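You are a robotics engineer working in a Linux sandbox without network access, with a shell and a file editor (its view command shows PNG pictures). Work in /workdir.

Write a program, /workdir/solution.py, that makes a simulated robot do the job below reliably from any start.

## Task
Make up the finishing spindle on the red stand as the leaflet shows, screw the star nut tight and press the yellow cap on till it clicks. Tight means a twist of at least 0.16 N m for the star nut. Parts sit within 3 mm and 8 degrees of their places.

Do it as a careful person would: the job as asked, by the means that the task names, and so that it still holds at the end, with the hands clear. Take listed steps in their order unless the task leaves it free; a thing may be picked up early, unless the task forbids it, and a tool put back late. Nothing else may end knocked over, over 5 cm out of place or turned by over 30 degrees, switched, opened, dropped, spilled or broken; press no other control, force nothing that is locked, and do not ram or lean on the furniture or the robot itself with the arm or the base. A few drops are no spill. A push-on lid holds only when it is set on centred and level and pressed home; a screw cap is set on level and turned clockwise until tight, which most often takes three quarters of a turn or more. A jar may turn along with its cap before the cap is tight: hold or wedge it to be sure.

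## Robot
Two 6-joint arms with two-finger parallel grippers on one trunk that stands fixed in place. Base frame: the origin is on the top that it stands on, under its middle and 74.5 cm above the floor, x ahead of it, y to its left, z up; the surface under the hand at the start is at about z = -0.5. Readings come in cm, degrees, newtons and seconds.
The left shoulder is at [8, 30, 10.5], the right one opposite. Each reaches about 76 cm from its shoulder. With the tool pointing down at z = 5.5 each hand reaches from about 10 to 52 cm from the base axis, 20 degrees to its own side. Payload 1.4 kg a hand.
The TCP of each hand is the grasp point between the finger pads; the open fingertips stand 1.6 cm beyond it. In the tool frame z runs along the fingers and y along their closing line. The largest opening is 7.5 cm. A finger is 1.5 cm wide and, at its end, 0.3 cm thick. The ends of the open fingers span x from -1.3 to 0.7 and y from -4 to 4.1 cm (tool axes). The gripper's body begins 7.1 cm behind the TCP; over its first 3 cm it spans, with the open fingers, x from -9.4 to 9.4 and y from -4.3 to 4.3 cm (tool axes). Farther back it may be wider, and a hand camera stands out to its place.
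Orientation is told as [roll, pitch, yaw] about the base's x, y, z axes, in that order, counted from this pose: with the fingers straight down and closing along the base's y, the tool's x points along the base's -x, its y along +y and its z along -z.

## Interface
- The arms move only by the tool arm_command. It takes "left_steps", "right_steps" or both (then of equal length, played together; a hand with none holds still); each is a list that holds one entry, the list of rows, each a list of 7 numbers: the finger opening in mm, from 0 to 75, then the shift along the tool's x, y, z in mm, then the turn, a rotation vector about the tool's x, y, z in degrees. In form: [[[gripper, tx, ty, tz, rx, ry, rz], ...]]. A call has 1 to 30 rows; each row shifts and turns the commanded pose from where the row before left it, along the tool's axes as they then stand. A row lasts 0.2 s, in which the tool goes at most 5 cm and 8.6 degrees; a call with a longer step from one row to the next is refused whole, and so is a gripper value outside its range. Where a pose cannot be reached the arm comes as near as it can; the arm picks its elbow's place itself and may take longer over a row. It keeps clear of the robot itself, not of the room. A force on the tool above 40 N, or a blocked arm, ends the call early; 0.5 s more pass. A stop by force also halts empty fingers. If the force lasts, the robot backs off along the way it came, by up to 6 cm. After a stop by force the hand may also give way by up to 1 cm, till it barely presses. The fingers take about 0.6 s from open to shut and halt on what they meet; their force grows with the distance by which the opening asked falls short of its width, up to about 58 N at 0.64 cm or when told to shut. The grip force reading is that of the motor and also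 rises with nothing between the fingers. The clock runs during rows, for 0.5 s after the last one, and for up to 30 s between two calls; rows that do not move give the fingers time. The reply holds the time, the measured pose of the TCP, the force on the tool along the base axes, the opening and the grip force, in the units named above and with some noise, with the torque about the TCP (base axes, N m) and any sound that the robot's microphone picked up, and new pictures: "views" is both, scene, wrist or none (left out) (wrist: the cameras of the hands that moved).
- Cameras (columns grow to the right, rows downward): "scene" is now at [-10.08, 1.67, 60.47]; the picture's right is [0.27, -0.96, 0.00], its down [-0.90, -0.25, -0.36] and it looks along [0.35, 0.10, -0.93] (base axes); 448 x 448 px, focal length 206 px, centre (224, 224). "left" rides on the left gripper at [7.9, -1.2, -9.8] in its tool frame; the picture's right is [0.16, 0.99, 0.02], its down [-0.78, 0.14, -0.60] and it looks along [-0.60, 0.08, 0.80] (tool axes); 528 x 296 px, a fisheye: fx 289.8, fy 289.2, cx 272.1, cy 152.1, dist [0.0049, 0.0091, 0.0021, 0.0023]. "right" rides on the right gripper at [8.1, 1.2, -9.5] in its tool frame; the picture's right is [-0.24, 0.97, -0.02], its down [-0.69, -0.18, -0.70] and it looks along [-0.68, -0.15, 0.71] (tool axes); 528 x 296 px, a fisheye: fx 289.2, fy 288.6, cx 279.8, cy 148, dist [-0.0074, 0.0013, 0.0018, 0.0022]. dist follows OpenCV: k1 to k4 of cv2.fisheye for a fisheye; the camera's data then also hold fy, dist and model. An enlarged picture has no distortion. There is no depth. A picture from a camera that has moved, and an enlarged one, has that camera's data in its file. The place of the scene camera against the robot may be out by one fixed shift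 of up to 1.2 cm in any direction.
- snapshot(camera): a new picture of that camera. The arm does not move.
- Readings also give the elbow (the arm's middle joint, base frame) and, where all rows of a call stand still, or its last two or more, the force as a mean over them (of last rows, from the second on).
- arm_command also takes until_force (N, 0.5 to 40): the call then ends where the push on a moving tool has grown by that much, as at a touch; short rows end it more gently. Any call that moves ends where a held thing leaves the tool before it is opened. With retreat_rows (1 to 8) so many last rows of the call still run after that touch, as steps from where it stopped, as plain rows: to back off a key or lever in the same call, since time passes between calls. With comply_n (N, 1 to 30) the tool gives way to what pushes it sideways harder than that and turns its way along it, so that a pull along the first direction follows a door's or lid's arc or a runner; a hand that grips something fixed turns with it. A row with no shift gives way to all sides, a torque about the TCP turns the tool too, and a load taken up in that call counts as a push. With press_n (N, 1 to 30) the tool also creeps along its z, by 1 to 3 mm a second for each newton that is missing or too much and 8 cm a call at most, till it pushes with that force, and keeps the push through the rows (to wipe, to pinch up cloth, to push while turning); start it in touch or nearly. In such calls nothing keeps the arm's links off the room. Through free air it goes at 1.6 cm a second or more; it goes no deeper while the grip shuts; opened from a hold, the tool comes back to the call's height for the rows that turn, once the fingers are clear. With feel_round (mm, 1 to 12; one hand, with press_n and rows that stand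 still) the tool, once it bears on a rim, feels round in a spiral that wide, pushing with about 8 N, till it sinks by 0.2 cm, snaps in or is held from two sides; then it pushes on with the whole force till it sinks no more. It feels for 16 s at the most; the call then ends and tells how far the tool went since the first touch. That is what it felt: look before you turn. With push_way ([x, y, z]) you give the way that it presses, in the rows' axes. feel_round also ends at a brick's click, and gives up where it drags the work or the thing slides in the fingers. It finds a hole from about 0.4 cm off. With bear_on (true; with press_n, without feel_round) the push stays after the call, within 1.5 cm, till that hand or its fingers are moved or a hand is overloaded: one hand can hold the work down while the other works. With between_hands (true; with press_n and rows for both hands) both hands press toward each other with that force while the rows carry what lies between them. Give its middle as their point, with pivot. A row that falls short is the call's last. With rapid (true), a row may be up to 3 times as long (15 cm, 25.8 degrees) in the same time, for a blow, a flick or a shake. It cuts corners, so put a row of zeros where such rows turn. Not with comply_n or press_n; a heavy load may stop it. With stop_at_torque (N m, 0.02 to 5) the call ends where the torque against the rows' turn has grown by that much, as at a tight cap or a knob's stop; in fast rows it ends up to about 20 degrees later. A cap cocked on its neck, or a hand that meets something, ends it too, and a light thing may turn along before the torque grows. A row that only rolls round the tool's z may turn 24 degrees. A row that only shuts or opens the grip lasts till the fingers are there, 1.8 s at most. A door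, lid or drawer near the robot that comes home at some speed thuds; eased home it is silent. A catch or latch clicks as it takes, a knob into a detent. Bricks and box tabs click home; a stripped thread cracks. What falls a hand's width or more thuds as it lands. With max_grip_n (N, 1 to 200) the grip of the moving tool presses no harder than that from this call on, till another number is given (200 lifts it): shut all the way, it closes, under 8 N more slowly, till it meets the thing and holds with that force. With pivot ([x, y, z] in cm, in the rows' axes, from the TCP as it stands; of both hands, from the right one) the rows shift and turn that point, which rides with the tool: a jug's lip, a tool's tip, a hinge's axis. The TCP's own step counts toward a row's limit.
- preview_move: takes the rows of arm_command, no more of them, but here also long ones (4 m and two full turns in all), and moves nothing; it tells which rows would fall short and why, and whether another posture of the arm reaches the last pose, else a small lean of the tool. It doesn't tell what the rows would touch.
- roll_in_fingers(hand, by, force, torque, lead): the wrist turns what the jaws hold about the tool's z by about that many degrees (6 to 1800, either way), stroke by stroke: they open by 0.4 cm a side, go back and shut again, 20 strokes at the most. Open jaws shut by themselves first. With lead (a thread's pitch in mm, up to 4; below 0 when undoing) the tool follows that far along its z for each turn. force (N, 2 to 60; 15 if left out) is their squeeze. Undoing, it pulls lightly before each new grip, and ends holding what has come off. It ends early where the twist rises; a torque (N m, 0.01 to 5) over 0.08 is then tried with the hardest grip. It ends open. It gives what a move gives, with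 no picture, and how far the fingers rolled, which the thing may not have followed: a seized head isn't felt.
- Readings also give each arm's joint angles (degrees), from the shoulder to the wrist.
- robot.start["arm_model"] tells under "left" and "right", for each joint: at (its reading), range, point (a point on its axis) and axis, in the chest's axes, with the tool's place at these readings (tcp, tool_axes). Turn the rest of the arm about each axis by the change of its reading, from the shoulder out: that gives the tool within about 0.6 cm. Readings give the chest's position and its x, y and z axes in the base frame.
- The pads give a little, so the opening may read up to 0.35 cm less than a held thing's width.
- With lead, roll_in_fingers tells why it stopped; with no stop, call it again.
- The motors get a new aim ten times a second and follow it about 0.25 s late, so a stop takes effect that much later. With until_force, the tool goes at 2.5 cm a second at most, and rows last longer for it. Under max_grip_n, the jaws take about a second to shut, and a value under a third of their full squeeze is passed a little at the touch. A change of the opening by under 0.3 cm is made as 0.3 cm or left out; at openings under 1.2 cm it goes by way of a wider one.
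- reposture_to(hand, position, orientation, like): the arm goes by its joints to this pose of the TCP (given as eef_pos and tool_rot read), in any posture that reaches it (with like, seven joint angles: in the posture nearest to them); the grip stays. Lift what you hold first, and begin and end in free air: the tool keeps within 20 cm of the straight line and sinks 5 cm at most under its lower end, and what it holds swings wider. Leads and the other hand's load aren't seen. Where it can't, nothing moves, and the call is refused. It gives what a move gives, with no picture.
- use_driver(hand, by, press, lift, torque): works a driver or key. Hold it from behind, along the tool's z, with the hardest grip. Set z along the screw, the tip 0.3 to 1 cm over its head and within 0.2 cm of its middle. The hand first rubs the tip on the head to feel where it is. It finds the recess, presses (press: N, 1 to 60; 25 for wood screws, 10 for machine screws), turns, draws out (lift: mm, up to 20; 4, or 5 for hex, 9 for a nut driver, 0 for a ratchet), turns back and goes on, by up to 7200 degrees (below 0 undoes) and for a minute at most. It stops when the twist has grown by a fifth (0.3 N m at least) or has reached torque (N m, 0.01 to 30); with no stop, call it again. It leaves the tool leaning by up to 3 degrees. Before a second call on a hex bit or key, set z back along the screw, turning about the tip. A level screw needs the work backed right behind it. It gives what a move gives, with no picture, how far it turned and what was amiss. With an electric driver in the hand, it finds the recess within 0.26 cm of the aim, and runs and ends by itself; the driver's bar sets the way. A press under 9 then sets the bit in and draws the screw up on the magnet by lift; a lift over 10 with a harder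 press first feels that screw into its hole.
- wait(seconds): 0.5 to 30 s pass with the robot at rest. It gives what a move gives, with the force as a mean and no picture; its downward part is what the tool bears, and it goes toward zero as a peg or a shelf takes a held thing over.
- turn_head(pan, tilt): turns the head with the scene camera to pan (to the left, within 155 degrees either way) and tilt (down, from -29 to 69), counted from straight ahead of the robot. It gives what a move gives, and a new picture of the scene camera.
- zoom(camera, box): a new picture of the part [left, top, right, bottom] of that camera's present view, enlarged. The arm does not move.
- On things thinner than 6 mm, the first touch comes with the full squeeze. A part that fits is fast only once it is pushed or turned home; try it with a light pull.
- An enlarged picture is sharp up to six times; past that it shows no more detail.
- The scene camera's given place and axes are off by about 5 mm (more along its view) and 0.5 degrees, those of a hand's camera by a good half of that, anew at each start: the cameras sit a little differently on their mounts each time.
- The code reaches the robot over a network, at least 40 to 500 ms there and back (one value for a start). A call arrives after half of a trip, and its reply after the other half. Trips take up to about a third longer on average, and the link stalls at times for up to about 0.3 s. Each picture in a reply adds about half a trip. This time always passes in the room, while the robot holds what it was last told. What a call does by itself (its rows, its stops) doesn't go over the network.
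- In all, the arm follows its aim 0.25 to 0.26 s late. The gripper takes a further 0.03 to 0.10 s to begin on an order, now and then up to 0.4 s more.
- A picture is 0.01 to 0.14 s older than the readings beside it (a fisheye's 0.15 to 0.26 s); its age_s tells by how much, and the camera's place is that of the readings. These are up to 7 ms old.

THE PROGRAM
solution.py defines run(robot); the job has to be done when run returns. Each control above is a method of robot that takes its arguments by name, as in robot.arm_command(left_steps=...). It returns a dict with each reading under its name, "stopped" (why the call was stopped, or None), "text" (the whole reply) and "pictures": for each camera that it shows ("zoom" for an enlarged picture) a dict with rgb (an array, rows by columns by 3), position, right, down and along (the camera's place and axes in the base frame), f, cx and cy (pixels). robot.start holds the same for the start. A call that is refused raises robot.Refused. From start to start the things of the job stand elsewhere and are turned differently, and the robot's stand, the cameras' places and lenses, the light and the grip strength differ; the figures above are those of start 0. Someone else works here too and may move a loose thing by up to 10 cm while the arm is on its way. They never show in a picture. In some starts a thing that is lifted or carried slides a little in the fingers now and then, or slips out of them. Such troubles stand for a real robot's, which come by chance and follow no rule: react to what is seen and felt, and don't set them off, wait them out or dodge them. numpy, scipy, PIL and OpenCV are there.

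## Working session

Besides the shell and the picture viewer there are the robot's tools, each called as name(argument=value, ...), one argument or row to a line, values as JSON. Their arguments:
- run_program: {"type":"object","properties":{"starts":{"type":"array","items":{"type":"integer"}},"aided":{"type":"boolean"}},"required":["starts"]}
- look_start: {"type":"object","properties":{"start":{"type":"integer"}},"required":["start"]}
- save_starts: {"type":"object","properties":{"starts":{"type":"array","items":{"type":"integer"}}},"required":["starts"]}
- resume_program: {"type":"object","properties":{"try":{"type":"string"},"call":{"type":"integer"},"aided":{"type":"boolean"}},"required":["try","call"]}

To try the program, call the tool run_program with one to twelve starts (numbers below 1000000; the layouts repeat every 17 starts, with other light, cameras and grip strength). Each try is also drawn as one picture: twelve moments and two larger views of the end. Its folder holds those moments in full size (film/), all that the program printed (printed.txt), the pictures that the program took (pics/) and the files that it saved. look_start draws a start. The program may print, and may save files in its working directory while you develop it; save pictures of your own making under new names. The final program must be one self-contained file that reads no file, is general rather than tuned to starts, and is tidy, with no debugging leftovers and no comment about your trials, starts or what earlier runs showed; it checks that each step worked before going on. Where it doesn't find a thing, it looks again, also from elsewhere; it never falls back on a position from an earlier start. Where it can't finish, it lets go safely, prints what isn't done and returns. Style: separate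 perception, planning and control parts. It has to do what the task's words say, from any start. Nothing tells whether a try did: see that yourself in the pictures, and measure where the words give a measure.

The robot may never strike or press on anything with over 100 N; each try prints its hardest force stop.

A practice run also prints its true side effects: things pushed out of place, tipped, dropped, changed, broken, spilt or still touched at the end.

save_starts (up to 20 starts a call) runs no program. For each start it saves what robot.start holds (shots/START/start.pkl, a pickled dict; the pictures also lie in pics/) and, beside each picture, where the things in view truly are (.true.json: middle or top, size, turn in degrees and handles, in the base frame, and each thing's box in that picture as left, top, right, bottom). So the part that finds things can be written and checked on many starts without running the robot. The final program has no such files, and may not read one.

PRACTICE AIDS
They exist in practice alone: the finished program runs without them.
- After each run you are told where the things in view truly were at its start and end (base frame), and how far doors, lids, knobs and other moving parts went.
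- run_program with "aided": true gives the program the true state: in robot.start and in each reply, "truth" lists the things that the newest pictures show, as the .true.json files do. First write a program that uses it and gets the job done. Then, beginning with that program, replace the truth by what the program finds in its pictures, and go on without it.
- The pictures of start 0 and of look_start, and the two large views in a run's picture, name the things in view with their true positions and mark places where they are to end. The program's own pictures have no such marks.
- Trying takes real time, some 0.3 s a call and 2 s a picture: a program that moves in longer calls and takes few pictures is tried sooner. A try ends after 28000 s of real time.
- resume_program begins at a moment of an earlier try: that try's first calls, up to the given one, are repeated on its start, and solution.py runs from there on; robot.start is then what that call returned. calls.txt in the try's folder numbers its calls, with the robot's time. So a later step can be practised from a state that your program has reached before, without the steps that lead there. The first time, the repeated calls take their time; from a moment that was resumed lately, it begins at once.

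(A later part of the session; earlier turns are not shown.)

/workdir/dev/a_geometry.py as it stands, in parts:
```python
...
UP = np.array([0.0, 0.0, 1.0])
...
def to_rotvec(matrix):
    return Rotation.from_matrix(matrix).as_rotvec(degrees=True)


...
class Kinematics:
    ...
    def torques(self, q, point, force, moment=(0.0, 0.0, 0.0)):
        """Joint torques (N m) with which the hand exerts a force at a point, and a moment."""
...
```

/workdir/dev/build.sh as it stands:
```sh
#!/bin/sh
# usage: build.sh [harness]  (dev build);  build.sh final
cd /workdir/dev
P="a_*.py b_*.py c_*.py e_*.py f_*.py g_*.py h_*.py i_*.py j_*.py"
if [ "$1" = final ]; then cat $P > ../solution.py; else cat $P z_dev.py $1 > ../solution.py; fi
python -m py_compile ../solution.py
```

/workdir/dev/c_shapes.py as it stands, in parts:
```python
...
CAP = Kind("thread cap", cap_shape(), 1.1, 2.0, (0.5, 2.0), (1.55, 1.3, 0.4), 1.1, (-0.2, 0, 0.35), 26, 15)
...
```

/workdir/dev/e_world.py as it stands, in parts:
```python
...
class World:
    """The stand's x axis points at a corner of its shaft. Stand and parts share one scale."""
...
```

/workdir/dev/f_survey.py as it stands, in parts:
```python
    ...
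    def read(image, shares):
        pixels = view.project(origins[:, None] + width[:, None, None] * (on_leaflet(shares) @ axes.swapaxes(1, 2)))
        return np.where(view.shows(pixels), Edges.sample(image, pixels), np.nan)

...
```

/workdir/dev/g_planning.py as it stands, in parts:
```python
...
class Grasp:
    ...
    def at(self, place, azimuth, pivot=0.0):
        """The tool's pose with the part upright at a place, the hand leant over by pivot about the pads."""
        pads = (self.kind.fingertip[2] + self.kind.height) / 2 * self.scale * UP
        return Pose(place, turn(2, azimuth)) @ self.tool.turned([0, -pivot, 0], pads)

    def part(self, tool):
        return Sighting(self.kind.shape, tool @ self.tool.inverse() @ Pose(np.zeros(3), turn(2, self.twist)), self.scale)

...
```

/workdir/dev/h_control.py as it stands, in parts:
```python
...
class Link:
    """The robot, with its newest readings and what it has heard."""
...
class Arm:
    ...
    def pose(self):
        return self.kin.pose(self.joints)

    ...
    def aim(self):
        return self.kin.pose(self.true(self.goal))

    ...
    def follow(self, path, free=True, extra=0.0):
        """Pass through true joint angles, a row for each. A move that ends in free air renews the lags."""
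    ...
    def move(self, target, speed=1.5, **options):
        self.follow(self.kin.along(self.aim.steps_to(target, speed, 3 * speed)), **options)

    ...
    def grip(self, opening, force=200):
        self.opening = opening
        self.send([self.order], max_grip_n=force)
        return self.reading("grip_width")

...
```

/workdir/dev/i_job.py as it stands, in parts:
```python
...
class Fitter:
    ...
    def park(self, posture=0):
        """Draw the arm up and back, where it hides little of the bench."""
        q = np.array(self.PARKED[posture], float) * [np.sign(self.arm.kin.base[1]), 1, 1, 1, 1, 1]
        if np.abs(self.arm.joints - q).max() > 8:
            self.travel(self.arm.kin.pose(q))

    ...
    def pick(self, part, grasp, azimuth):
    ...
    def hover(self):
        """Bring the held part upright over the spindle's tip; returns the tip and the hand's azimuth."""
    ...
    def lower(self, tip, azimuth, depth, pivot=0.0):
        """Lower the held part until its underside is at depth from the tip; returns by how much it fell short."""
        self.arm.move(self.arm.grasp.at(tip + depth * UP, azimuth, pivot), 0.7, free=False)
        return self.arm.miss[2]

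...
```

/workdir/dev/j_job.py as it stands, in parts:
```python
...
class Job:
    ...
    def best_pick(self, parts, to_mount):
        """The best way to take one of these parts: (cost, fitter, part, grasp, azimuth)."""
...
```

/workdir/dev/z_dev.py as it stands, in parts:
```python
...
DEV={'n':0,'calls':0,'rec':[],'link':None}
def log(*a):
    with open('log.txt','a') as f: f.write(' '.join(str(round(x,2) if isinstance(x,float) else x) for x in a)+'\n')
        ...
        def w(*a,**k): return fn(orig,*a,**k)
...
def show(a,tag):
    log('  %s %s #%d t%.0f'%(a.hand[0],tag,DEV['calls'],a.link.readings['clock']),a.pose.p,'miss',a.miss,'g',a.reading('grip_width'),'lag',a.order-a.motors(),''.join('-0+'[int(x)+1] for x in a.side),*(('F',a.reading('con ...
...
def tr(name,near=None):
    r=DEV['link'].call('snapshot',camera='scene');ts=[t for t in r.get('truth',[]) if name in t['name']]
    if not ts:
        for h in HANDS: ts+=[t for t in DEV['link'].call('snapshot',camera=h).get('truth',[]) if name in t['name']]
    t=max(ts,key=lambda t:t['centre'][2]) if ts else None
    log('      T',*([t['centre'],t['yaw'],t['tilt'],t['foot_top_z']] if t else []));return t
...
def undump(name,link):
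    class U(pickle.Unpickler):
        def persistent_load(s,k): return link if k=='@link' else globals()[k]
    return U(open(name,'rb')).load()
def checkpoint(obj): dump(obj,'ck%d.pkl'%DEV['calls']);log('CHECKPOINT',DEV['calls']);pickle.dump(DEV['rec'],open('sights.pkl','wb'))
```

run_program(
  starts=[5,14],
  aided=true,
)

```text
start 5: the program ran to its end; ended at 680 s after 386 calls; force stops 0; side effects: none; picture: runs/023_start5/film.png
truly, at the start (base frame, cm): spindle flange middle [29.4, 16.0, -0.3], turned -117.0 degrees; scouring drum middle [16.6, -18.2, 1.1], turned 147.0 degrees; short spacer middle [38.3, 3.2, 0.0], turned 30.0 degrees; bristle wheel middle [38.9, -48.4, 1.1], turned -119.0 degrees; long spacer middle [30.5, -27.1, 0.4], turned -43.0 degrees; calico mop middle [29.1, 32.1, 1.1], turned -6.0 degrees; spindle flange middle [9.8, -9.1, -0.3], turned 32.0 degrees; star nut middle [41.6, -21.3, 0.3], turned 107.0 degrees; thread cap middle [8.2, 9.8, 0.3], turned -66.0 degrees; spindle leaflet middle [58.4, 0.0, 11.6], turned -94.0 degrees; sandal footbed middle [30.8, 65.5, 2.4], turned 4.0 degrees; sole cement tin middle [76.2, 54.4, 4.5], turned 73.0 degrees
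truly, at the end (base frame, cm): spindle flange middle [26.8, -11.7, 2.5], turned -135.0 degrees; scouring drum middle [26.8, -11.7, 4.6], turned 154.0 degrees; short spacer middle [26.7, -11.6, 7.0], turned 8.0 degrees; bristle wheel middle [26.7, -11.6, 9.5], turned -26.0 degrees; calico mop middle [26.7, -11.7, 15.0], turned -86.0 degrees; spindle flange middle [26.7, -11.6, 17.2], turned 44.0 degrees; star nut middle [41.6, -21.3, 0.3], turned 107.0 degrees; thread cap middle [8.2, 9.8, 0.3], turned -66.0 degrees

start 14: the program ran to its end; ended at 152 s after 98 calls; force stops 0; side effects: spindle nut is still touched; picture: runs/023_start14/film.png
truly, at the start (base frame, cm): spindle flange middle [21.7, 9.5, 0.2], turned -131.0 degrees; scouring drum middle [19.3, -24.8, 1.6], turned -97.0 degrees; short spacer middle [15.1, -4.5, 0.5], turned -149.0 degrees; bristle wheel middle [35.0, 40.1, 1.6], turned -24.0 degrees; long spacer middle [38.9, 4.4, 0.9], turned 116.0 degrees; calico mop middle [26.3, -57.1, 1.6], turned -132.0 degrees; spindle flange middle [35.8, -25.2, 0.2], turned 112.0 degrees; star nut middle [34.6, 24.1, 0.8], turned 128.0 degrees; thread cap middle [12.5, -14.6, 0.8], turned 131.0 degrees; spindle leaflet middle [54.2, -5.2, 13.0], turned -100.0 degrees; burnishing wax tin middle [63.5, -55.0, 3.1], turned -149.0 degrees; sandal footbed middle [36.6, 65.6, 2.8], turned -1.0 degrees
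truly, at the end (base frame, cm): spindle flange middle [21.7, 9.5, 0.2], turned -131.0 degrees; scouring drum middle [19.3, -24.8, 1.6], turned -97.0 degrees; short spacer middle [15.1, -4.5, 0.5], turned -149.0 degrees; bristle wheel middle [35.0, 40.1, 1.6], turned -24.0 degrees; long spacer middle [38.9, 4.4, 0.9], turned 116.0 degrees; calico mop middle [26.3, -57.1, 1.6], turned -132.0 degrees; spindle flange middle [35.8, -25.2, 0.2], turned 112.0 degrees; star nut middle [25.1, -11.0, 20.0], turned 12.0 degrees; thread cap middle [12.5, -14.6, 0.8], turned 131.0 degrees; spindle leaflet middle [54.2, -5.2, 13.0], turned -100.0 degrees
```

```bash
cd /workdir && grep -v "^  [lr] \|cal \|CHECK" runs/023_start5/log.txt | grep -v "^    sight [0-9]* #" | cut -c1-170 | head -100; echo; tail -32 runs/023_start14/log.txt | cut -c1-260
```

```text
[ 25.39 -12.5   -0.5 ] 4.3 0.91 [48.3  -0.35 -0.5 ] 0.74 ['flange', 'scouring drum', 'short spacer', 'bristle wheel', 'long spacer', 'calico mop', 'flange', 'star nut', '
   close_up scouring drum [ 15.53 -18.97  -0.49] yaw 56 like 0.89
   close_up bristle wheel [ 37.42 -48.7   -0.47] yaw 31 like 0.75
   close_up calico mop [27.83 30.23 -0.51] yaw 23 like 0.73
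   close_up long spacer [ 29.13 -27.72  -0.51] yaw 0 like 0.91
   close_up short spacer [36.85  1.98 -0.51] yaw 0 like 0.91
   close_up flange [  8.9  -10.07  -0.49] yaw 0 like 0.83
   close_up thread cap [ 7.3   8.5  -0.52] yaw 0 like 0.90
   close_up star nut [ 40.03 -22.04  -0.5 ] yaw 47 like 0.75
   close_up flange [28.04 14.51 -0.5 ] yaw 60 like 0.79
MISSING [] t 35.2
===== flange t35
   close_up flange [  8.9  -10.07  -0.48] yaw 0 like 0.83
   close_up flange [28.04 14.51 -0.5 ] yaw 60 like 0.78
    < 32 preview_move every row is in reach
   best_pick True 5.14 left [28.04 14.51 -0.5 ] tilt 38.0 az -35.1
    held tilt 37.9 twist 0.0 tip [-0.04 -0.02  0.1 ] roll -0.6
    held tilt 37.9 twist 0.0 tip [-0.02 -0.02  0.1 ] roll -0.6
    held tilt 35.9 twist 0.0 tip [-0.04 -0.03  0.1 ] roll -0.9
    sight 26 on spindle [-0.19  0.01  0.54] lean [-0.37  0.25] sup 0.68
   on_spindle flange 0.54
===== scouring drum t138
   close_up scouring drum [ 16.24 -18.89  -0.67] yaw 56 like 0.89
    < 83 preview_move every row is in reach
   best_pick True 3.08 left [ 16.24 -18.89  -0.67] tilt 42.0 az -63.78
    held tilt 41.6 twist 0.0 tip [-0.1   0.01  2.22] roll 0.5
    held tilt 41.7 twist 0.0 tip [-0.1   0.01  2.23] roll 0.5
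    held tilt 41.7 twist 0.0 tip [-0.1   0.01  2.22] roll 0.5
    sight 34 on spindle [ 0.07 -0.05  0.12] lean [-0.36  0.16] sup 0.73
   on_spindle scouring drum 0.12
===== short spacer t203
   close_up short spacer [37.91  2.83 -0.28] yaw 0 like 0.91
    < 116 preview_move every row is in reach
   best_pick True 3.04 left [37.91  2.83 -0.28] tilt 38.0 az -40.41
    held tilt 37.9 twist 0.0 tip [-0.17 -0.    0.19] roll -0.3
    held tilt 38.0 twist 0.0 tip [-0.17 -0.    0.19] roll -0.2
    held tilt 38.7 twist 0.0 tip [-0.17 -0.    0.48] roll -0.3
    sight 43 on spindle [-0.12  0.01  0.36] lean [-0.4   0.41] sup 0.66
   on_spindle short spacer 0.36
===== bristle wheel t269
   close_up bristle wheel [ 38.55 -48.89  -0.36] yaw 31 like 0.75
    < 153 preview_move every row is in reach
   best_pick True 3.7 right [ 38.55 -48.89  -0.36] tilt 42.0 az -28.86
    < 179 arm_command stopped in row 5 (right hand): the held thing left the tool; the commanded pose is now the measured one
PRINT Trouble: the right arm did not finish a move: stopped in row 5 (right hand): the held thing left the tool; the commanded pose is now the measured one.
    sight 52 on spindle [-0.05 -0.28  8.18] lean [ 0.24 -0.92] sup 0.03
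   on_spindle bristle wheel None
   close_up bristle wheel [ 39.32 -47.71   0.03] yaw 30 like 0.75
    < 194 preview_move every row is in reach
   best_pick True 3.85 right [ 39.32 -47.71   0.03] tilt 42.0 az -29.76
    held tilt 41.4 twist 0.0 tip [-0.25 -0.05  2.11] roll -0.1
    held tilt 44.2 twist 0.0 tip [-0.25 -0.06  2.53] roll -0.3
    held tilt 44.1 twist 0.0 tip [-0.25 -0.06  2.52] roll -0.3
    sight 60 on spindle [-0.19  0.08  0.41] lean [-0.4   0.22] sup 0.60
   on_spindle bristle wheel 0.41
===== long spacer t401
   close_up long spacer [ 31.52 -26.77  -0.09] yaw 0 like 0.91
    < 228 preview_move every row is in reach
   best_pick True 2.5 right [ 31.52 -26.77  -0.09] tilt 38.0 az 7.22
    held tilt 37.4 twist 0.0 tip [-0.31 -0.04  0.38] roll -0.0
    held tilt 41.5 twist 0.0 tip [-0.26 -0.04  0.6 ] roll -0.3
    held tilt 41.5 twist 0.0 tip [-0.26 -0.04  0.6 ] roll -0.3
    sight 69 on spindle [0.03 0.04 0.18] lean [-0.83  0.44] sup 0.65
   on_spindle long spacer 0.18
===== calico mop t454
   close_up calico mop [30.27 32.26 -0.12] yaw 24 like 0.73
    < 259 preview_move every row is in reach
   best_pick True 1.29 left [30.27 32.26 -0.12] tilt 42.0 az 23.76
    held tilt 41.8 twist 0.0 tip [-0.18 -0.01  2.12] roll -0.1
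    held tilt 41.3 twist 0.0 tip [-0.18 -0.    2.13] roll -0.3
    held tilt 41.4 twist 0.0 tip [-0.18 -0.    2.13] roll -0.3
    sight 77 on spindle [-0.09 -0.05  0.17] lean [0.22 0.76] sup 0.65
   on_spindle calico mop 0.17
===== flange t513
   close_up flange [10.9  -8.78  0.  ] yaw 0 like 0.83
    < 292 preview_move every row is in reach
   best_pick True 0.27 left [10.9  -8.78  0.  ] tilt 38.0 az -82.8
    < 298 arm_command left hand out of reach, approached as far as the arm can: row 1 (row 1: the arm would meet the robot's body; short by 0.7 cm and 0.0 degrees)
PRINT Trouble: the left arm did not finish a move: out of reach.
    sight 81 on spindle [-0.25  0.3  -0.25] lean [ 1.53 -0.91] sup 0.41
   on_spindle flange None
   close_up flange [10.85 -8.8  -0.02] yaw 0 like 0.83
    < 305 preview_move every row is in reach
   best_pick True 0.28 left [10.85 -8.8  -0.02] tilt 38.0 az -82.87
    < 311 arm_command left hand out of reach, approached as far as the arm can: row 1 (row 1: the arm would meet the robot's body; short by 0.8 cm and 0.0 degrees)
PRINT Trouble: the left arm did not finish a move: out of reach.
    sight 85 on spindle [-0.37  0.35 -0.09] lean [ 1.9  -1.11] sup 0.41
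   on_spindle flange None
   close_up flange [10.82 -8.81 -0.02] yaw 0 like 0.83
    < 318 preview_move every row is in reach
   best_pick True 0.3 left [10.82 -8.81 -0.02] tilt 38.0 az -82.92
    held tilt 37.6 twist 0.0 tip [-0.33  0.01  0.27] roll 0.5
    held tilt 37.6 twist 0.0 tip [-0.32  0.    0.26] roll 0.5
    held tilt 37.2 twist 0.0 tip [-0.33  0.    0.26] roll 0.5
    sight 94 on spindle [-0.06  0.04  0.15] lean [-0.27  0.21] sup 0.70
   on_spindle flange 0.15
   close_up star nut [ 42.47 -20.99  -0.1 ] yaw 47 like 0.44
Traceback (most recent call last):
  File "solution.py", line 1823, in run
    f=j.fetch(NUT);tip,az=f.hover();tr('nut');checkpoint((j,f,tip,az));g=f.arm.grasp;DEV['F']=True

    cal [ 25.85 -11.33  -0.36  -1.73] 0.932 [-0.96 -0.22  0.2  -2.94 -1.79  2.65  0.34  0.41 -0.03]
    sight 23 #66 off [ 0.01  0.02 -0.3 ] lean [-1.95  1.91] yaw -64.8 (0.1) sup 0.69
    held tilt 32.2 twist 0.1 tip [ 0.21 -0.01  0.74] roll -0.4
  l move #67 t113 [ 25.77 -11.26  24.67] miss [ 0.01 -0.11  0.14] g 3.76 lag [ 0.59  1.02 -0.6   0.76  0.9  -0.67] ++-++-
  l settle #75 t124 [ 25.76 -11.14  24.51] miss [ 0.   -0.   -0.02] g 3.76 lag [-0.5   1.1  -1.07  1.01  0.93  0.19] -+-++-
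      T [25.1, -11.1, 23.1] 57.0 1 [22.1, 24.1]
CHECKPOINT 76
[ 25.83 -11.29  21.15] -64.19 [(-120, inf), (-110, inf), (-100, inf), (-90, inf), (-80, inf), (-70, inf), (-60, inf), (-50, inf), (-40, inf), (-30, inf), (-20, inf), (-10, inf), (0, 16.5), (10, inf), (20, inf), (30, inf), (40, inf), (50, inf), (60, inf), (70, 
  l move #77 t126 [ 25.66 -10.94  23.63] miss [-0.1   0.21 -0.19] g 3.76 lag [-0.51 -2.08  0.94 -1.38  0.91  0.29] --+-+0 F [6.2, -10.4, 7.7] M [0.13, 0.01, 0.08]
      T [25.0, -11.0, 22.2] 57.0 2 [21.2, 23.2]
  l move #79 t128 [ 25.64 -11.03  23.25] miss [-0.12  0.11 -0.28] g 3.76 lag [-0.44 -2.37  1.22 -1.47  0.94  0.35] --+-+0 F [6.2, -10.3, 7.3] M [0.15, 0.05, 0.04]
      T [25.0, -11.1, 21.8] 57.0 2 [20.8, 22.8]
  l move #81 t131 [ 25.64 -11.03  22.93] miss [-0.12  0.11 -0.3 ] g 3.76 lag [-0.45 -2.31  1.07 -1.38  0.89  0.26] --+-00 F [6.9, -10.8, 8.4] M [0.11, 0.05, 0.0]
      T [25.0, -11.0, 21.5] 57.0 2 [20.4, 22.5]
  l move #83 t133 [ 25.63 -11.01  22.58] miss [-0.13  0.13 -0.35] g 3.76 lag [-0.43 -1.99  0.4  -0.93  0.95  0.36] --+-+- F [8.0, -10.8, 8.0] M [0.16, 0.04, 0.06]
      T [25.0, -11.0, 21.1] 57.0 2 [20.1, 22.1]
  l move #85 t135 [ 25.63 -11.01  22.26] miss [-0.13  0.13 -0.27] g 3.76 lag [-0.43 -1.7   0.06 -0.58  0.97  0.35] --+-+- F [7.9, -11.4, 6.7] M [0.13, 0.04, 0.02]
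      T [25.0, -11.0, 20.8] 57.0 1 [19.8, 21.8]
  l move #87 t137 [ 25.6  -11.    21.66] miss [-0.16  0.15 -0.36] g 3.76 lag [-0.41 -1.8   0.06 -0.68  0.92  0.28] --+-0- F [7.7, -10.1, 7.4] M [0.1, 0.03, 0.02]
      T [25.0, -11.0, 20.2] 57.0 2 [19.2, 21.2]
  l move #89 t139 [ 25.64 -10.96  21.47] miss [-0.12  0.18 -0.06] g 3.76 lag [-0.42 -1.75  0.63 -1.01  1.08  0.35] --+-00 F [8.6, -10.1, 8.5] M [0.3, 0.47, -0.01]
      T [25.1, -11.0, 20.0] 57.0 0 [19.1, 20.9]
  l move #91 t141 [ 25.64 -10.96  21.42] miss [-0.12  0.18  0.39] g 3.76 lag [-0.45 -1.22  0.65 -0.75  1.01  0.3 ] --+-00 F [6.0, -9.5, 9.1] M [0.31, 0.13, 0.09]
      T [25.1, -11.0, 20.0] 57.0 0 [19.1, 20.9]
CHECKPOINT 92
  l move #93 t144 [ 25.74 -11.04  21.35] miss [-0.06  0.08  0.32] g 3.76 lag [ 0.64  1.83 -1.59  1.42  1.42  1.17] ++-+++ F [-8.1, 9.3, -6.5] M [-0.31, -0.16, 0.16]
      T [25.1, -11.0, 20.0] 43.0 0 [19.1, 20.9]
  l move #95 t148 [ 25.82 -11.05  21.33] miss [-0.02  0.07  0.3 ] g 3.76 lag [ 0.65  1.35 -0.77  0.8   1.48  0.92] ++-+++ F [-7.6, 10.3, -7.7] M [0.07, -0.23, 0.14]
      T [25.1, -11.0, 20.0] 27.0 0 [19.1, 20.9]
  l move #97 t151 [ 25.86 -11.08  21.34] miss [-0.02  0.06  0.31] g 3.76 lag [ 0.71  1.07 -0.19  0.08  1.58  0.77] ++-+++ F [-10.2, 10.5, -8.1] M [-0.11, -0.31, 0.16]
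      T [25.1, -11.0, 20.0] 12.0 0 [19.1, 20.9]
CHECKPOINT 98
```

```bash
cd /workdir && tail -4 runs/023_start5/log.txt | cut -c1-170; ls runs/023_start5/pics | tail -56 | grep png | tr '\n' ' '; grep -n -B8 "< 298" runs/023_start5/log.txt | cut -c1-200
```

```text
  File "solution.py", line 1656, in locate
    raise Trouble(f"the {kind.name} is nowhere to be seen")
<run_path>.Trouble: the star nut is nowhere to be seen

395_zoom.png 396_zoom.png 397_zoom.png 398_scene.png 399_zoom.png 400_scene.png 401_zoom.png 402_scene.png 403_zoom.png 404_zoom.png 405_scene.png 406_zoom.png 407_zoom.png 412_scene.png 413_zoom.png 414_zoom.png 415_zoom.png 416_zoom.png 417_scene.png 418_zoom.png 419_scene.png 420_zoom.png 421_scene.png 422_zoom.png 423_zoom.png 424_scene.png 425_zoom.png 426_zoom.png 326-    < 292 preview_move every row is in reach
327-   best_pick True 0.27 left [10.9  -8.78  0.  ] tilt 38.0 az -82.8
328-  l swing #294 t523 [10.27 -3.56  8.28] miss [ 0.04 -0.05  0.  ] g 6.66 lag [-0.54  0.83  1.03  1.16  0.21  0.6 ] -+++++
329-    sight 79 #295 off [-0.57 -0.89  0.44] lean [0.31 1.23] yaw 0.0 (0.0) sup 0.74
330-    cal [ 27.69 -11.26  -0.06   5.24] 0.927 [ 1.4   0.21 -0.99  1.26  0.27  2.    0.73 -0.18  0.06]
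331-  l move #296 t526 [10.06 -8.85  4.03] miss [-0.16  0.03  0.03] g 6.66 lag [-0.28  0.77  1.34 -1.9  -0.75 -0.44] -++---
332-    sight 80 #297 off [-0.07 -0.09 -0.09] lean [0.39 1.  ] yaw 0.1 (0.0) sup 0.72
333-    cal [ 27.66 -11.27  -0.06   5.21] 0.926 [ 1.35  0.28 -0.54  1.22  0.26  2.03  0.73 -0.72  0.19]
334:    < 298 arm_command left hand out of reach, approached as far as the arm can: row 1 (row 1: the arm would meet the robot's body; short by 0.7 cm and 0.0 degrees)
```

View /workdir/runs/023_start5/film.png

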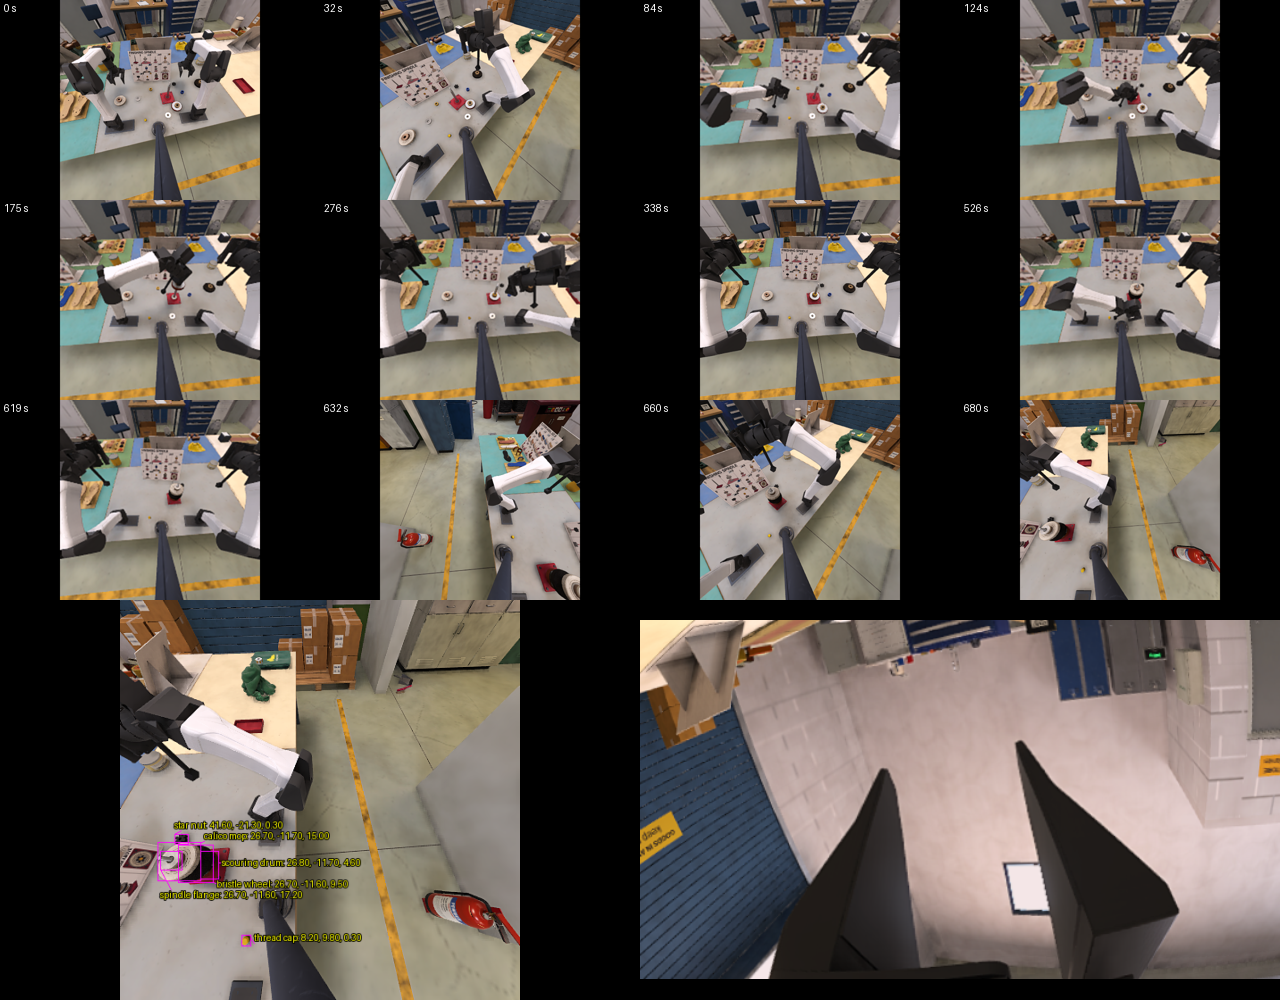

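```bash
cd /workdir/dev && cat > x6.py <<'E'
def run(robot):
    link=Link(robot);DEV['link']=link;DEV['calls']=98;DEV['F']=True
    try:
        j,f,tip,az=undump('/workdir/runs/023_start14/ck98.pkl',link);a=f.arm;g=a.grasp;d=-2.3
        for i in range(36):
            a.grip(g.opening);a.move(g.at(tip+d*UP,az+15),2.5);a.grip(0,25)
            d=(g.part(a.pose).pose.p-tip)[2]*.3+.7*d
            a.move(g.at(tip+d*UP,az-45),1.5,free=False);lag=to_rotvec(a.pose.R@a.aim.R.T);log('STROKE',i,'d',d,'lag',lag);t=tr('nut');checkpoint((j,f,tip,az,d))
            if lag[2]>4: break
    except Exception: log(traceback.format_exc())
E
python - <<'E'
def sub(f,a,b,n=1):
    s=open(f).read();assert a in s,(f,a);open(f,'w').write(s.replace(a,b,n))
E
./build.sh x6.py
```

```text
(no output)
```

resume_program(
  try="023_start14",
  call=98,
  aided=true,
)

```text
start 14: the program ran to its end; ended at 560 s after 180 calls; force stops 0; side effects: spindle nut is still touched; picture: runs/024_start14/film.png
truly, at the start (base frame, cm): spindle flange middle [21.7, 9.5, 0.2], turned -131.0 degrees; scouring drum middle [19.3, -24.8, 1.6], turned -97.0 degrees; short spacer middle [15.1, -4.5, 0.5], turned -149.0 degrees; bristle wheel middle [35.0, 40.1, 1.6], turned -24.0 degrees; long spacer middle [38.9, 4.4, 0.9], turned 116.0 degrees; calico mop middle [26.3, -57.1, 1.6], turned -132.0 degrees; spindle flange middle [35.8, -25.2, 0.2], turned 112.0 degrees; star nut middle [34.6, 24.1, 0.8], turned 128.0 degrees; thread cap middle [12.5, -14.6, 0.8], turned 131.0 degrees; spindle leaflet middle [54.2, -5.2, 13.0], turned -100.0 degrees; burnishing wax tin middle [63.5, -55.0, 3.1], turned -149.0 degrees; sandal footbed middle [36.6, 65.6, 2.8], turned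 -1.0 degrees
truly, at the end (base frame, cm): spindle flange middle [21.7, 9.5, 0.2], turned -131.0 degrees; scouring drum middle [19.3, -24.8, 1.6], turned -97.0 degrees; short spacer middle [15.1, -4.5, 0.5], turned -149.0 degrees; bristle wheel middle [35.0, 40.1, 1.6], turned -24.0 degrees; long spacer middle [38.9, 4.4, 0.9], turned 116.0 degrees; calico mop middle [26.3, -57.1, 1.6], turned -132.0 degrees; spindle flange middle [35.8, -25.2, 0.2], turned 112.0 degrees; star nut middle [25.1, -11.0, 19.0], turned 14.0 degrees; thread cap middle [12.5, -14.6, 0.8], turned 131.0 degrees; spindle leaflet middle [54.2, -5.2, 13.0], turned -100.0 degrees
```

```bash
cd /workdir && grep -h "STROKE\|  T \|<" runs/024_start14/log.txt | paste - - | cut -c1-150; tail -15 runs/024_start14/log.txt | cut -c1-220
```

```text
STROKE 0 d -2.29 lag [ 0.09 -0.53 -0.12]	      T [25.1, -11.0, 20.0] -48.0 0 [19.0, 20.9]
STROKE 1 d -2.29 lag [ 0.41 -0.44  0.18]	      T [25.1, -11.0, 19.9] -108.0 0 [19.0, 20.9]
STROKE 2 d -2.22 lag [-0.33 -0.42  0.68]	      T [25.1, -11.0, 19.9] -168.0 0 [19.0, 20.8]
STROKE 3 d -2.27 lag [ 0.02 -0.43 -0.18]	      T [25.1, -11.0, 19.9] 132.0 0 [18.9, 20.8]
STROKE 4 d -2.25 lag [ 0.47 -0.54  0.44]	      T [25.1, -11.0, 19.8] 72.0 0 [18.9, 20.8]
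STROKE 5 d -2.26 lag [ 0.01 -0.42 -0.08]	      T [25.1, -11.0, 19.8] 12.0 0 [18.9, 20.7]
STROKE 6 d -2.27 lag [ 0.29 -0.49  0.23]	      T [25.1, -11.0, 19.8] -48.0 0 [18.9, 20.7]
STROKE 7 d -2.37 lag [ 0.92 -0.48  0.13]	      T [25.1, -11.0, 19.8] -108.0 0 [18.8, 20.7]
STROKE 8 d -2.33 lag [ 0.25 -0.57  0.49]	      T [25.1, -11.0, 19.7] -168.0 0 [18.8, 20.7]
STROKE 9 d -2.33 lag [-0.25 -0.53  0.43]	      T [25.1, -11.0, 19.7] 132.0 0 [18.8, 20.6]
STROKE 10 d -2.29 lag [ 0.12 -0.27  0.62]	      T [25.1, -11.0, 19.7] 73.0 0 [18.8, 20.6]
STROKE 11 d -2.29 lag [ 0.31 -0.41  0.38]	      T [25.1, -11.0, 19.7] 13.0 0 [18.7, 20.6]
STROKE 12 d -2.31 lag [ 0.21 -0.39  0.37]	      T [25.1, -11.0, 19.6] -47.0 0 [18.7, 20.6]
STROKE 13 d -2.29 lag [-0.25 -0.53  0.33]	      T [25.1, -11.0, 19.6] -107.0 0 [18.7, 20.5]
STROKE 14 d -2.28 lag [ 0.04 -0.25  0.41]	      T [25.1, -11.0, 19.6] -167.0 0 [18.6, 20.5]
STROKE 15 d -2.31 lag [-0.16 -0.55  0.54]	      T [25.1, -11.0, 19.5] 133.0 0 [18.6, 20.5]
STROKE 16 d -2.25 lag [-0.16 -0.2   0.41]	      T [25.1, -11.0, 19.5] 73.0 0 [18.6, 20.4]
STROKE 17 d -2.31 lag [ 0.48 -0.54  0.34]	      T [25.1, -11.0, 19.5] 13.0 0 [18.6, 20.4]
STROKE 18 d -2.33 lag [ 0.36 -0.15  0.72]	      T [25.1, -11.0, 19.5] -47.0 0 [18.5, 20.4]
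STROKE 19 d -2.33 lag [-0.04 -0.49  0.48]	      T [25.1, -11.0, 19.4] -107.0 0 [18.5, 20.4]
STROKE 20 d -2.29 lag [-0.22 -0.36  0.73]	      T [25.1, -11.0, 19.4] -167.0 0 [18.5, 20.3]
STROKE 21 d -2.29 lag [ 0.36 -0.16  0.72]	      T [25.1, -11.0, 19.4] 134.0 0 [18.5, 20.3]
STROKE 22 d -2.31 lag [-0.19 -0.37  0.22]	      T [25.1, -11.0, 19.4] 73.0 0 [18.4, 20.3]
STROKE 23 d -2.3 lag [-0.12 -0.38  0.83]	      T [25.1, -11.0, 19.3] 13.0 0 [18.4, 20.3]
STROKE 24 d -2.29 lag [ 0.11 -0.27  0.82]	      T [25.1, -11.0, 19.3] -46.0 0 [18.4, 20.2]
STROKE 25 d -2.35 lag [ 0.17 -0.11  0.61]	      T [25.1, -11.0, 19.3] -106.0 0 [18.4, 20.2]
STROKE 26 d -2.32 lag [-0.11 -0.39  0.42]	      T [25.1, -11.0, 19.3] -166.0 0 [18.3, 20.2]
STROKE 27 d -2.31 lag [-0.25 -0.09  0.86]	      T [25.1, -11.0, 19.2] 134.0 0 [18.3, 20.2]
STROKE 28 d -2.35 lag [ 0.47 -0.19  0.31]	      T [25.1, -11.0, 19.2] 74.0 0 [18.3, 20.1]
STROKE 29 d -2.3 lag [-0.1  -0.21  1.22]	      T [25.1, -11.0, 19.2] 15.0 0 [18.2, 20.1]
STROKE 30 d -2.28 lag [ 0.24 -0.21  0.57]	      T [25.1, -11.0, 19.1] -45.0 0 [18.2, 20.1]
STROKE 31 d -2.27 lag [ 0.19 -0.37  0.68]	      T [25.1, -11.0, 19.1] -105.0 0 [18.2, 20.0]
STROKE 32 d -2.29 lag [ 0.22 -0.3   0.52]	      T [25.1, -11.0, 19.1] -165.0 0 [18.2, 20.0]
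STROKE 33 d -2.27 lag [-0.21  0.07  0.75]	      T [25.1, -11.0, 19.1] 135.0 0 [18.1, 20.0]
STROKE 34 d -2.32 lag [0.76 0.28 1.1 ]	      T [25.1, -11.0, 19.0] 74.0 0 [18.1, 20.0]
STROKE 35 d -2.32 lag [-0.58 -0.27  0.21]	      T [25.1, -11.0, 19.0] 14.0 0 [18.1, 19.9]
CHECKPOINT 268
  l grip #269 t538 [ 25.98 -11.56  21.44] miss [ 0.1  -0.43  0.19] g 5.74 lag [ 0.68  0.38  0.72 -0.07  1.07  1.07] ++-+++ F [-5.3, 4.2, -4.2] M [0.04, -0.07, 0.1]
  l move #270 t541 [ 25.46 -11.07  21.06] miss [-0.27  0.1  -0.19] g 5.74 lag [-0.29  1.08 -1.    1.23 -1.01 -0.68] -+-+-- F [-3.5, 11.9, -7.8] M [-0.15, 0.04, -0.15]
  l grip #271 t543 [ 25.55 -11.01  21.08] miss [-0.18  0.16 -0.17] g 3.74 lag [-0.32  0.83 -0.51  0.79 -0.67 -0.5 ] -+-+-- F [-3.3, 9.2, -0.2] M [-0.06, 0.06, -0.11]
  l move #272 t548 [ 25.89 -11.1   21.1 ] miss [ 0.01  0.03 -0.1 ] g 3.74 lag [ 0.6   0.34  0.19 -0.95  1.51  1.82] ++-+++ F [-9.3, 11.0, -2.6] M [0.06, -0.12, 0.16]
STROKE 34 d -2.32 lag [0.76 0.28 1.1 ]
      T [25.1, -11.0, 19.0] 74.0 0 [18.1, 20.0]
CHECKPOINT 273
  l grip #274 t549 [ 25.94 -11.2   21.21] miss [ 0.06 -0.06  0.01] g 5.74 lag [ 0.56  0.25  0.56 -0.99  1.27  1.17] ++-+++ F [-5.1, 5.6, -3.3] M [0.19, 0.01, 0.11]
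  l move #275 t552 [ 25.85 -11.32  21.19] miss [ 0.12 -0.16 -0.01] g 5.74 lag [-0.33  0.14  0.49  0.43 -0.95 -0.65] -+-+-- F [-2.6, 8.6, -5.5] M [-0.09, 0.04, -0.15]
  l grip #276 t555 [ 25.84 -11.32  21.2 ] miss [ 0.11 -0.16 -0.  ] g 3.74 lag [-0.31  0.13  0.53  0.38 -0.89 -0.55] -+-+-- F [-1.8, 6.5, -0.2] M [0.11, 0.06, -0.12]
  l move #277 t559 [ 25.79 -11.39  21.17] miss [-0.09 -0.26 -0.04] g 3.74 lag [ 0.77  1.06 -1.4   1.64  1.05  1.17] ++-+++ F [-9.8, 9.7, -10.0] M [0.02, -0.12, 0.15]
STROKE 35 d -2.32 lag [-0.58 -0.27  0.21]
      T [25.1, -11.0, 19.0] 14.0 0 [18.1, 19.9]
CHECKPOINT 278
```

```bash
cd /workdir && tail -3 runs/024_start14/calls.txt | cut -c1-150; cd dev; sed -i "s/DEV\['calls'\]=98/DEV['calls']=278/; s#j,f,tip,az=undump('/workdir/runs/023_start14/ck98.pkl',link)#j,f,tip,az,d=undump('/workdir/runs/024_start14/ck278.pkl',link)#; s/d=-2.3$/d=-3.0/; s/range(36)/range(20)/" x6.py && ./build.sh x6.py
```

```text
276 554.8 s arm_command
277 558.9 s arm_command
278 559.3 s snapshot
```

resume_program(
  try="024_start14",
  call=278,
  aided=true,
)

```text
start 14: the program ran to its end; ended at 583 s after 10 calls; force stops 0; side effects: spindle nut is still touched; picture: runs/025_start14/film.png
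truly, at the start (base frame, cm): spindle flange middle [21.7, 9.5, 0.2], turned -131.0 degrees; scouring drum middle [19.3, -24.8, 1.6], turned -97.0 degrees; short spacer middle [15.1, -4.5, 0.5], turned -149.0 degrees; bristle wheel middle [35.0, 40.1, 1.6], turned -24.0 degrees; long spacer middle [38.9, 4.4, 0.9], turned 116.0 degrees; calico mop middle [26.3, -57.1, 1.6], turned -132.0 degrees; spindle flange middle [35.8, -25.2, 0.2], turned 112.0 degrees; star nut middle [34.6, 24.1, 0.8], turned 128.0 degrees; thread cap middle [12.5, -14.6, 0.8], turned 131.0 degrees; spindle leaflet middle [54.2, -5.2, 13.0], turned -100.0 degrees; burnishing wax tin middle [63.5, -55.0, 3.1], turned -149.0 degrees; sandal footbed middle [36.6, 65.6, 2.8], turned -1.0 degrees
truly, at the end (base frame, cm): spindle flange middle [21.7, 9.5, 0.2], turned -131.0 degrees; scouring drum middle [19.3, -24.8, 1.6], turned -97.0 degrees; short spacer middle [15.1, -4.5, 0.5], turned -149.0 degrees; bristle wheel middle [35.0, 40.1, 1.6], turned -24.0 degrees; long spacer middle [38.9, 4.4, 0.9], turned 116.0 degrees; calico mop middle [26.3, -57.1, 1.6], turned -132.0 degrees; spindle flange middle [35.8, -25.2, 0.2], turned 112.0 degrees; star nut middle [25.1, -11.0, 19.0], turned -47.0 degrees; thread cap middle [12.5, -14.6, 0.8], turned 131.0 degrees; spindle leaflet middle [54.2, -5.2, 13.0], turned -100.0 degrees
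```

```bash
cd /workdir && cat runs/025_start14/log.txt | cut -c1-220
```

```text
  l grip #279 t561 [ 25.88 -11.33  21.25] miss [-0.   -0.2   0.04] g 5.74 lag [ 0.58  0.89 -0.93  1.3   0.88  1.07] ++-+++ F [-7.7, 9.1, -9.1] M [0.01, -0.15, 0.11]
  l move #280 t564 [ 25.78 -11.2   20.61] miss [ 0.06 -0.04  0.09] g 5.74 lag [-0.44  0.74 -0.44  1.42 -1.16 -0.84] -+-+-- F [-1.3, 6.5, -4.1] M [-0.13, -0.02, -0.17]
  l grip #281 t566 [ 25.7  -11.14  20.56] miss [-0.02  0.02  0.03] g 3.76 lag [-0.36  0.62 -0.26  1.02 -1.02 -0.53] -+-+-- F [-3.0, 10.8, -1.8] M [-0.16, 0.04, -0.14]
  l move #282 t570 [ 25.85 -11.24  20.53] miss [-0.03 -0.1  -0.  ] g 3.76 lag [0.87 0.24 0.54 1.12 1.98 2.26] ++-+++ F [-10.3, 8.9, -3.2] M [0.06, -0.36, 0.46]
STROKE 0 d -2.99 lag [ 0.63 -0.12  1.38]
      T [25.1, -11.0, 19.0] -44.0 0 [18.1, 19.9]
CHECKPOINT 283
  l grip #284 t572 [ 25.74 -11.1   20.69] miss [-0.15  0.04  0.16] g 5.67 lag [0.65 0.16 1.04 0.27 1.08 1.17] ++-+++ F [-9.0, 8.7, -8.4] M [0.03, -0.08, 0.13]
  l move #285 t575 [ 25.75 -10.97  20.59] miss [0.02 0.2  0.06] g 5.67 lag [-0.55  0.97 -0.59  1.19 -1.11 -0.88] -+-+-- F [-2.7, 10.7, -6.0] M [-0.09, 0.0, -0.15]
  l grip #286 t578 [ 25.59 -11.05  20.45] miss [-0.14  0.11 -0.08] g 3.83 lag [-0.34  0.44  0.05  0.56 -1.06 -0.44] -+-+-- F [-3.0, 9.7, -0.8] M [-0.08, 0.04, -0.06]
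    < 287 arm_command stopped in row 10 (left hand): the held thing left the tool; the commanded pose is now the measured one
Traceback (most recent call last):
  File "solution.py", line 1822, in run
    a.move(g.at(tip+d*UP,az-45),1.5,free=False);lag=to_rotvec(a.pose.R@a.aim.R.T);log('STROKE',i,'d',d,'lag',lag);t=tr('nut');checkpoint((j,f,tip,az,d))
    ~~~~~~^^^^^^^^^^^^^^^^^^^^^^^^^^^^^^^^^^^^^
  File "solution.py", line 1751, in w
    def w(*a,**k): return fn(orig,*a,**k)
                          ~~^^^^^^^^^^^^^
  File "solution.py", line 1765, in _
    r=o(s,*a,**k);show(s,_n);return r
  File "solution.py", line 1325, in move
    self.follow(self.kin.along(self.aim.steps_to(target, speed, 3 * speed)), **options)
    ~~~~~~~~~~~^^^^^^^^^^^^^^^^^^^^^^^^^^^^^^^^^^^^^^^^^^^^^^^^^^^^^^^^^^^^^^^^^^^^^^^^
  File "solution.py", line 1316, in follow
    self.send(orders + orders[-1:] * 2)
    ~~~~~~~~~^^^^^^^^^^^^^^^^^^^^^^^^^^
  File "solution.py", line 1293, in send
    raise Trouble(f"the {self.hand} arm did not finish a move: {reply['stopped'] or 'out of reach'}")
<run_path>.Trouble: the left arm did not finish a move: stopped in row 10 (left hand): the held thing left the tool; the commanded pose is now the measured one
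```

```bash
cd /workdir/dev && cat > x6.py <<'E'
def run(robot):
    link=Link(robot);DEV['link']=link;DEV['calls']=283;DEV['F']=True
    World.seat=property(lambda s:s.tip-3.5*UP)
    try:
        j,f,tip,az,d=undump('/workdir/runs/025_start14/ck283.pkl',link);a=f.arm;g=a.grasp;d=-3.0;w=j.world
        for force in (8,14):
            a.grip(g.opening);a.move(g.at(tip+d*UP,az+15),2.5);a.grip(0,force);log('FORCE',force)
            try:
                for s in (1,2,3,4,6,8,11,14,18):
                    a.move(g.at(tip+d*UP,az+15-s),1.5,free=False);log('  step',s,'lag',to_rotvec(a.pose.R@a.aim.R.T))
            except Trouble as t: log(t)
            tr('nut')
        a.grip(g.opening);a.grasp=None;a.move(g.at(tip+3*UP,az));w.stack=j.order[:8];f.park()
        World.seat=property(lambda s:s.tip-1.3*UP)
        p=[p for p in w.loose if p.kind is CAP];c,f,*pk=j.best_pick(p,True);w.stack=[];f.pick(*pk);a=f.arm
        tip,az=f.hover();tr('thread cap');checkpoint((j,f,tip,az));g=a.grasp
        for d in (.3,-.3,-.7,-1.1,-1.5):
            f.lower(tip,az,d);tr('thread cap')
        checkpoint((j,f,tip,az));q=a.joints
        for n in (3,6,9,12,16,20,24,28):
            a.follow(q[None],free=False,extra=a.kin.torques(q,tip+UP,-n*UP)/a.STIFFNESS);show(a,'press %d'%n);tr('thread cap')
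            if any('click' in s for s in link.sounds): break
        checkpoint((j,f,tip,az))
    except Exception: log(traceback.format_exc())
E
./build.sh x6.py
```

```text
(no output)
```

resume_program(
  try="025_start14",
  call=283,
  aided=true,
)

```text
start 14: the program ran to its end; ended at 615 s after 27 calls; force stops 0; side effects: none; picture: runs/026_start14/film.png
truly, at the start (base frame, cm): spindle flange middle [21.7, 9.5, 0.2], turned -131.0 degrees; scouring drum middle [19.3, -24.8, 1.6], turned -97.0 degrees; short spacer middle [15.1, -4.5, 0.5], turned -149.0 degrees; bristle wheel middle [35.0, 40.1, 1.6], turned -24.0 degrees; long spacer middle [38.9, 4.4, 0.9], turned 116.0 degrees; calico mop middle [26.3, -57.1, 1.6], turned -132.0 degrees; spindle flange middle [35.8, -25.2, 0.2], turned 112.0 degrees; star nut middle [34.6, 24.1, 0.8], turned 128.0 degrees; thread cap middle [12.5, -14.6, 0.8], turned 131.0 degrees; spindle leaflet middle [54.2, -5.2, 13.0], turned -100.0 degrees; burnishing wax tin middle [63.5, -55.0, 3.1], turned -149.0 degrees; sandal footbed middle [36.6, 65.6, 2.8], turned -1.0 degrees
truly, at the end (base frame, cm): spindle flange middle [21.7, 9.5, 0.2], turned -131.0 degrees; scouring drum middle [19.3, -24.8, 1.6], turned -97.0 degrees; short spacer middle [15.1, -4.5, 0.5], turned -149.0 degrees; long spacer middle [38.9, 4.4, 0.9], turned 116.0 degrees; calico mop middle [26.3, -57.1, 1.6], turned -132.0 degrees; spindle flange middle [35.8, -25.2, 0.2], turned 112.0 degrees; star nut middle [25.1, -11.0, 19.0], turned -47.0 degrees; thread cap middle [12.5, -14.6, 0.8], turned 131.0 degrees; spindle leaflet middle [54.2, -5.2, 13.0], turned -100.0 degrees
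```

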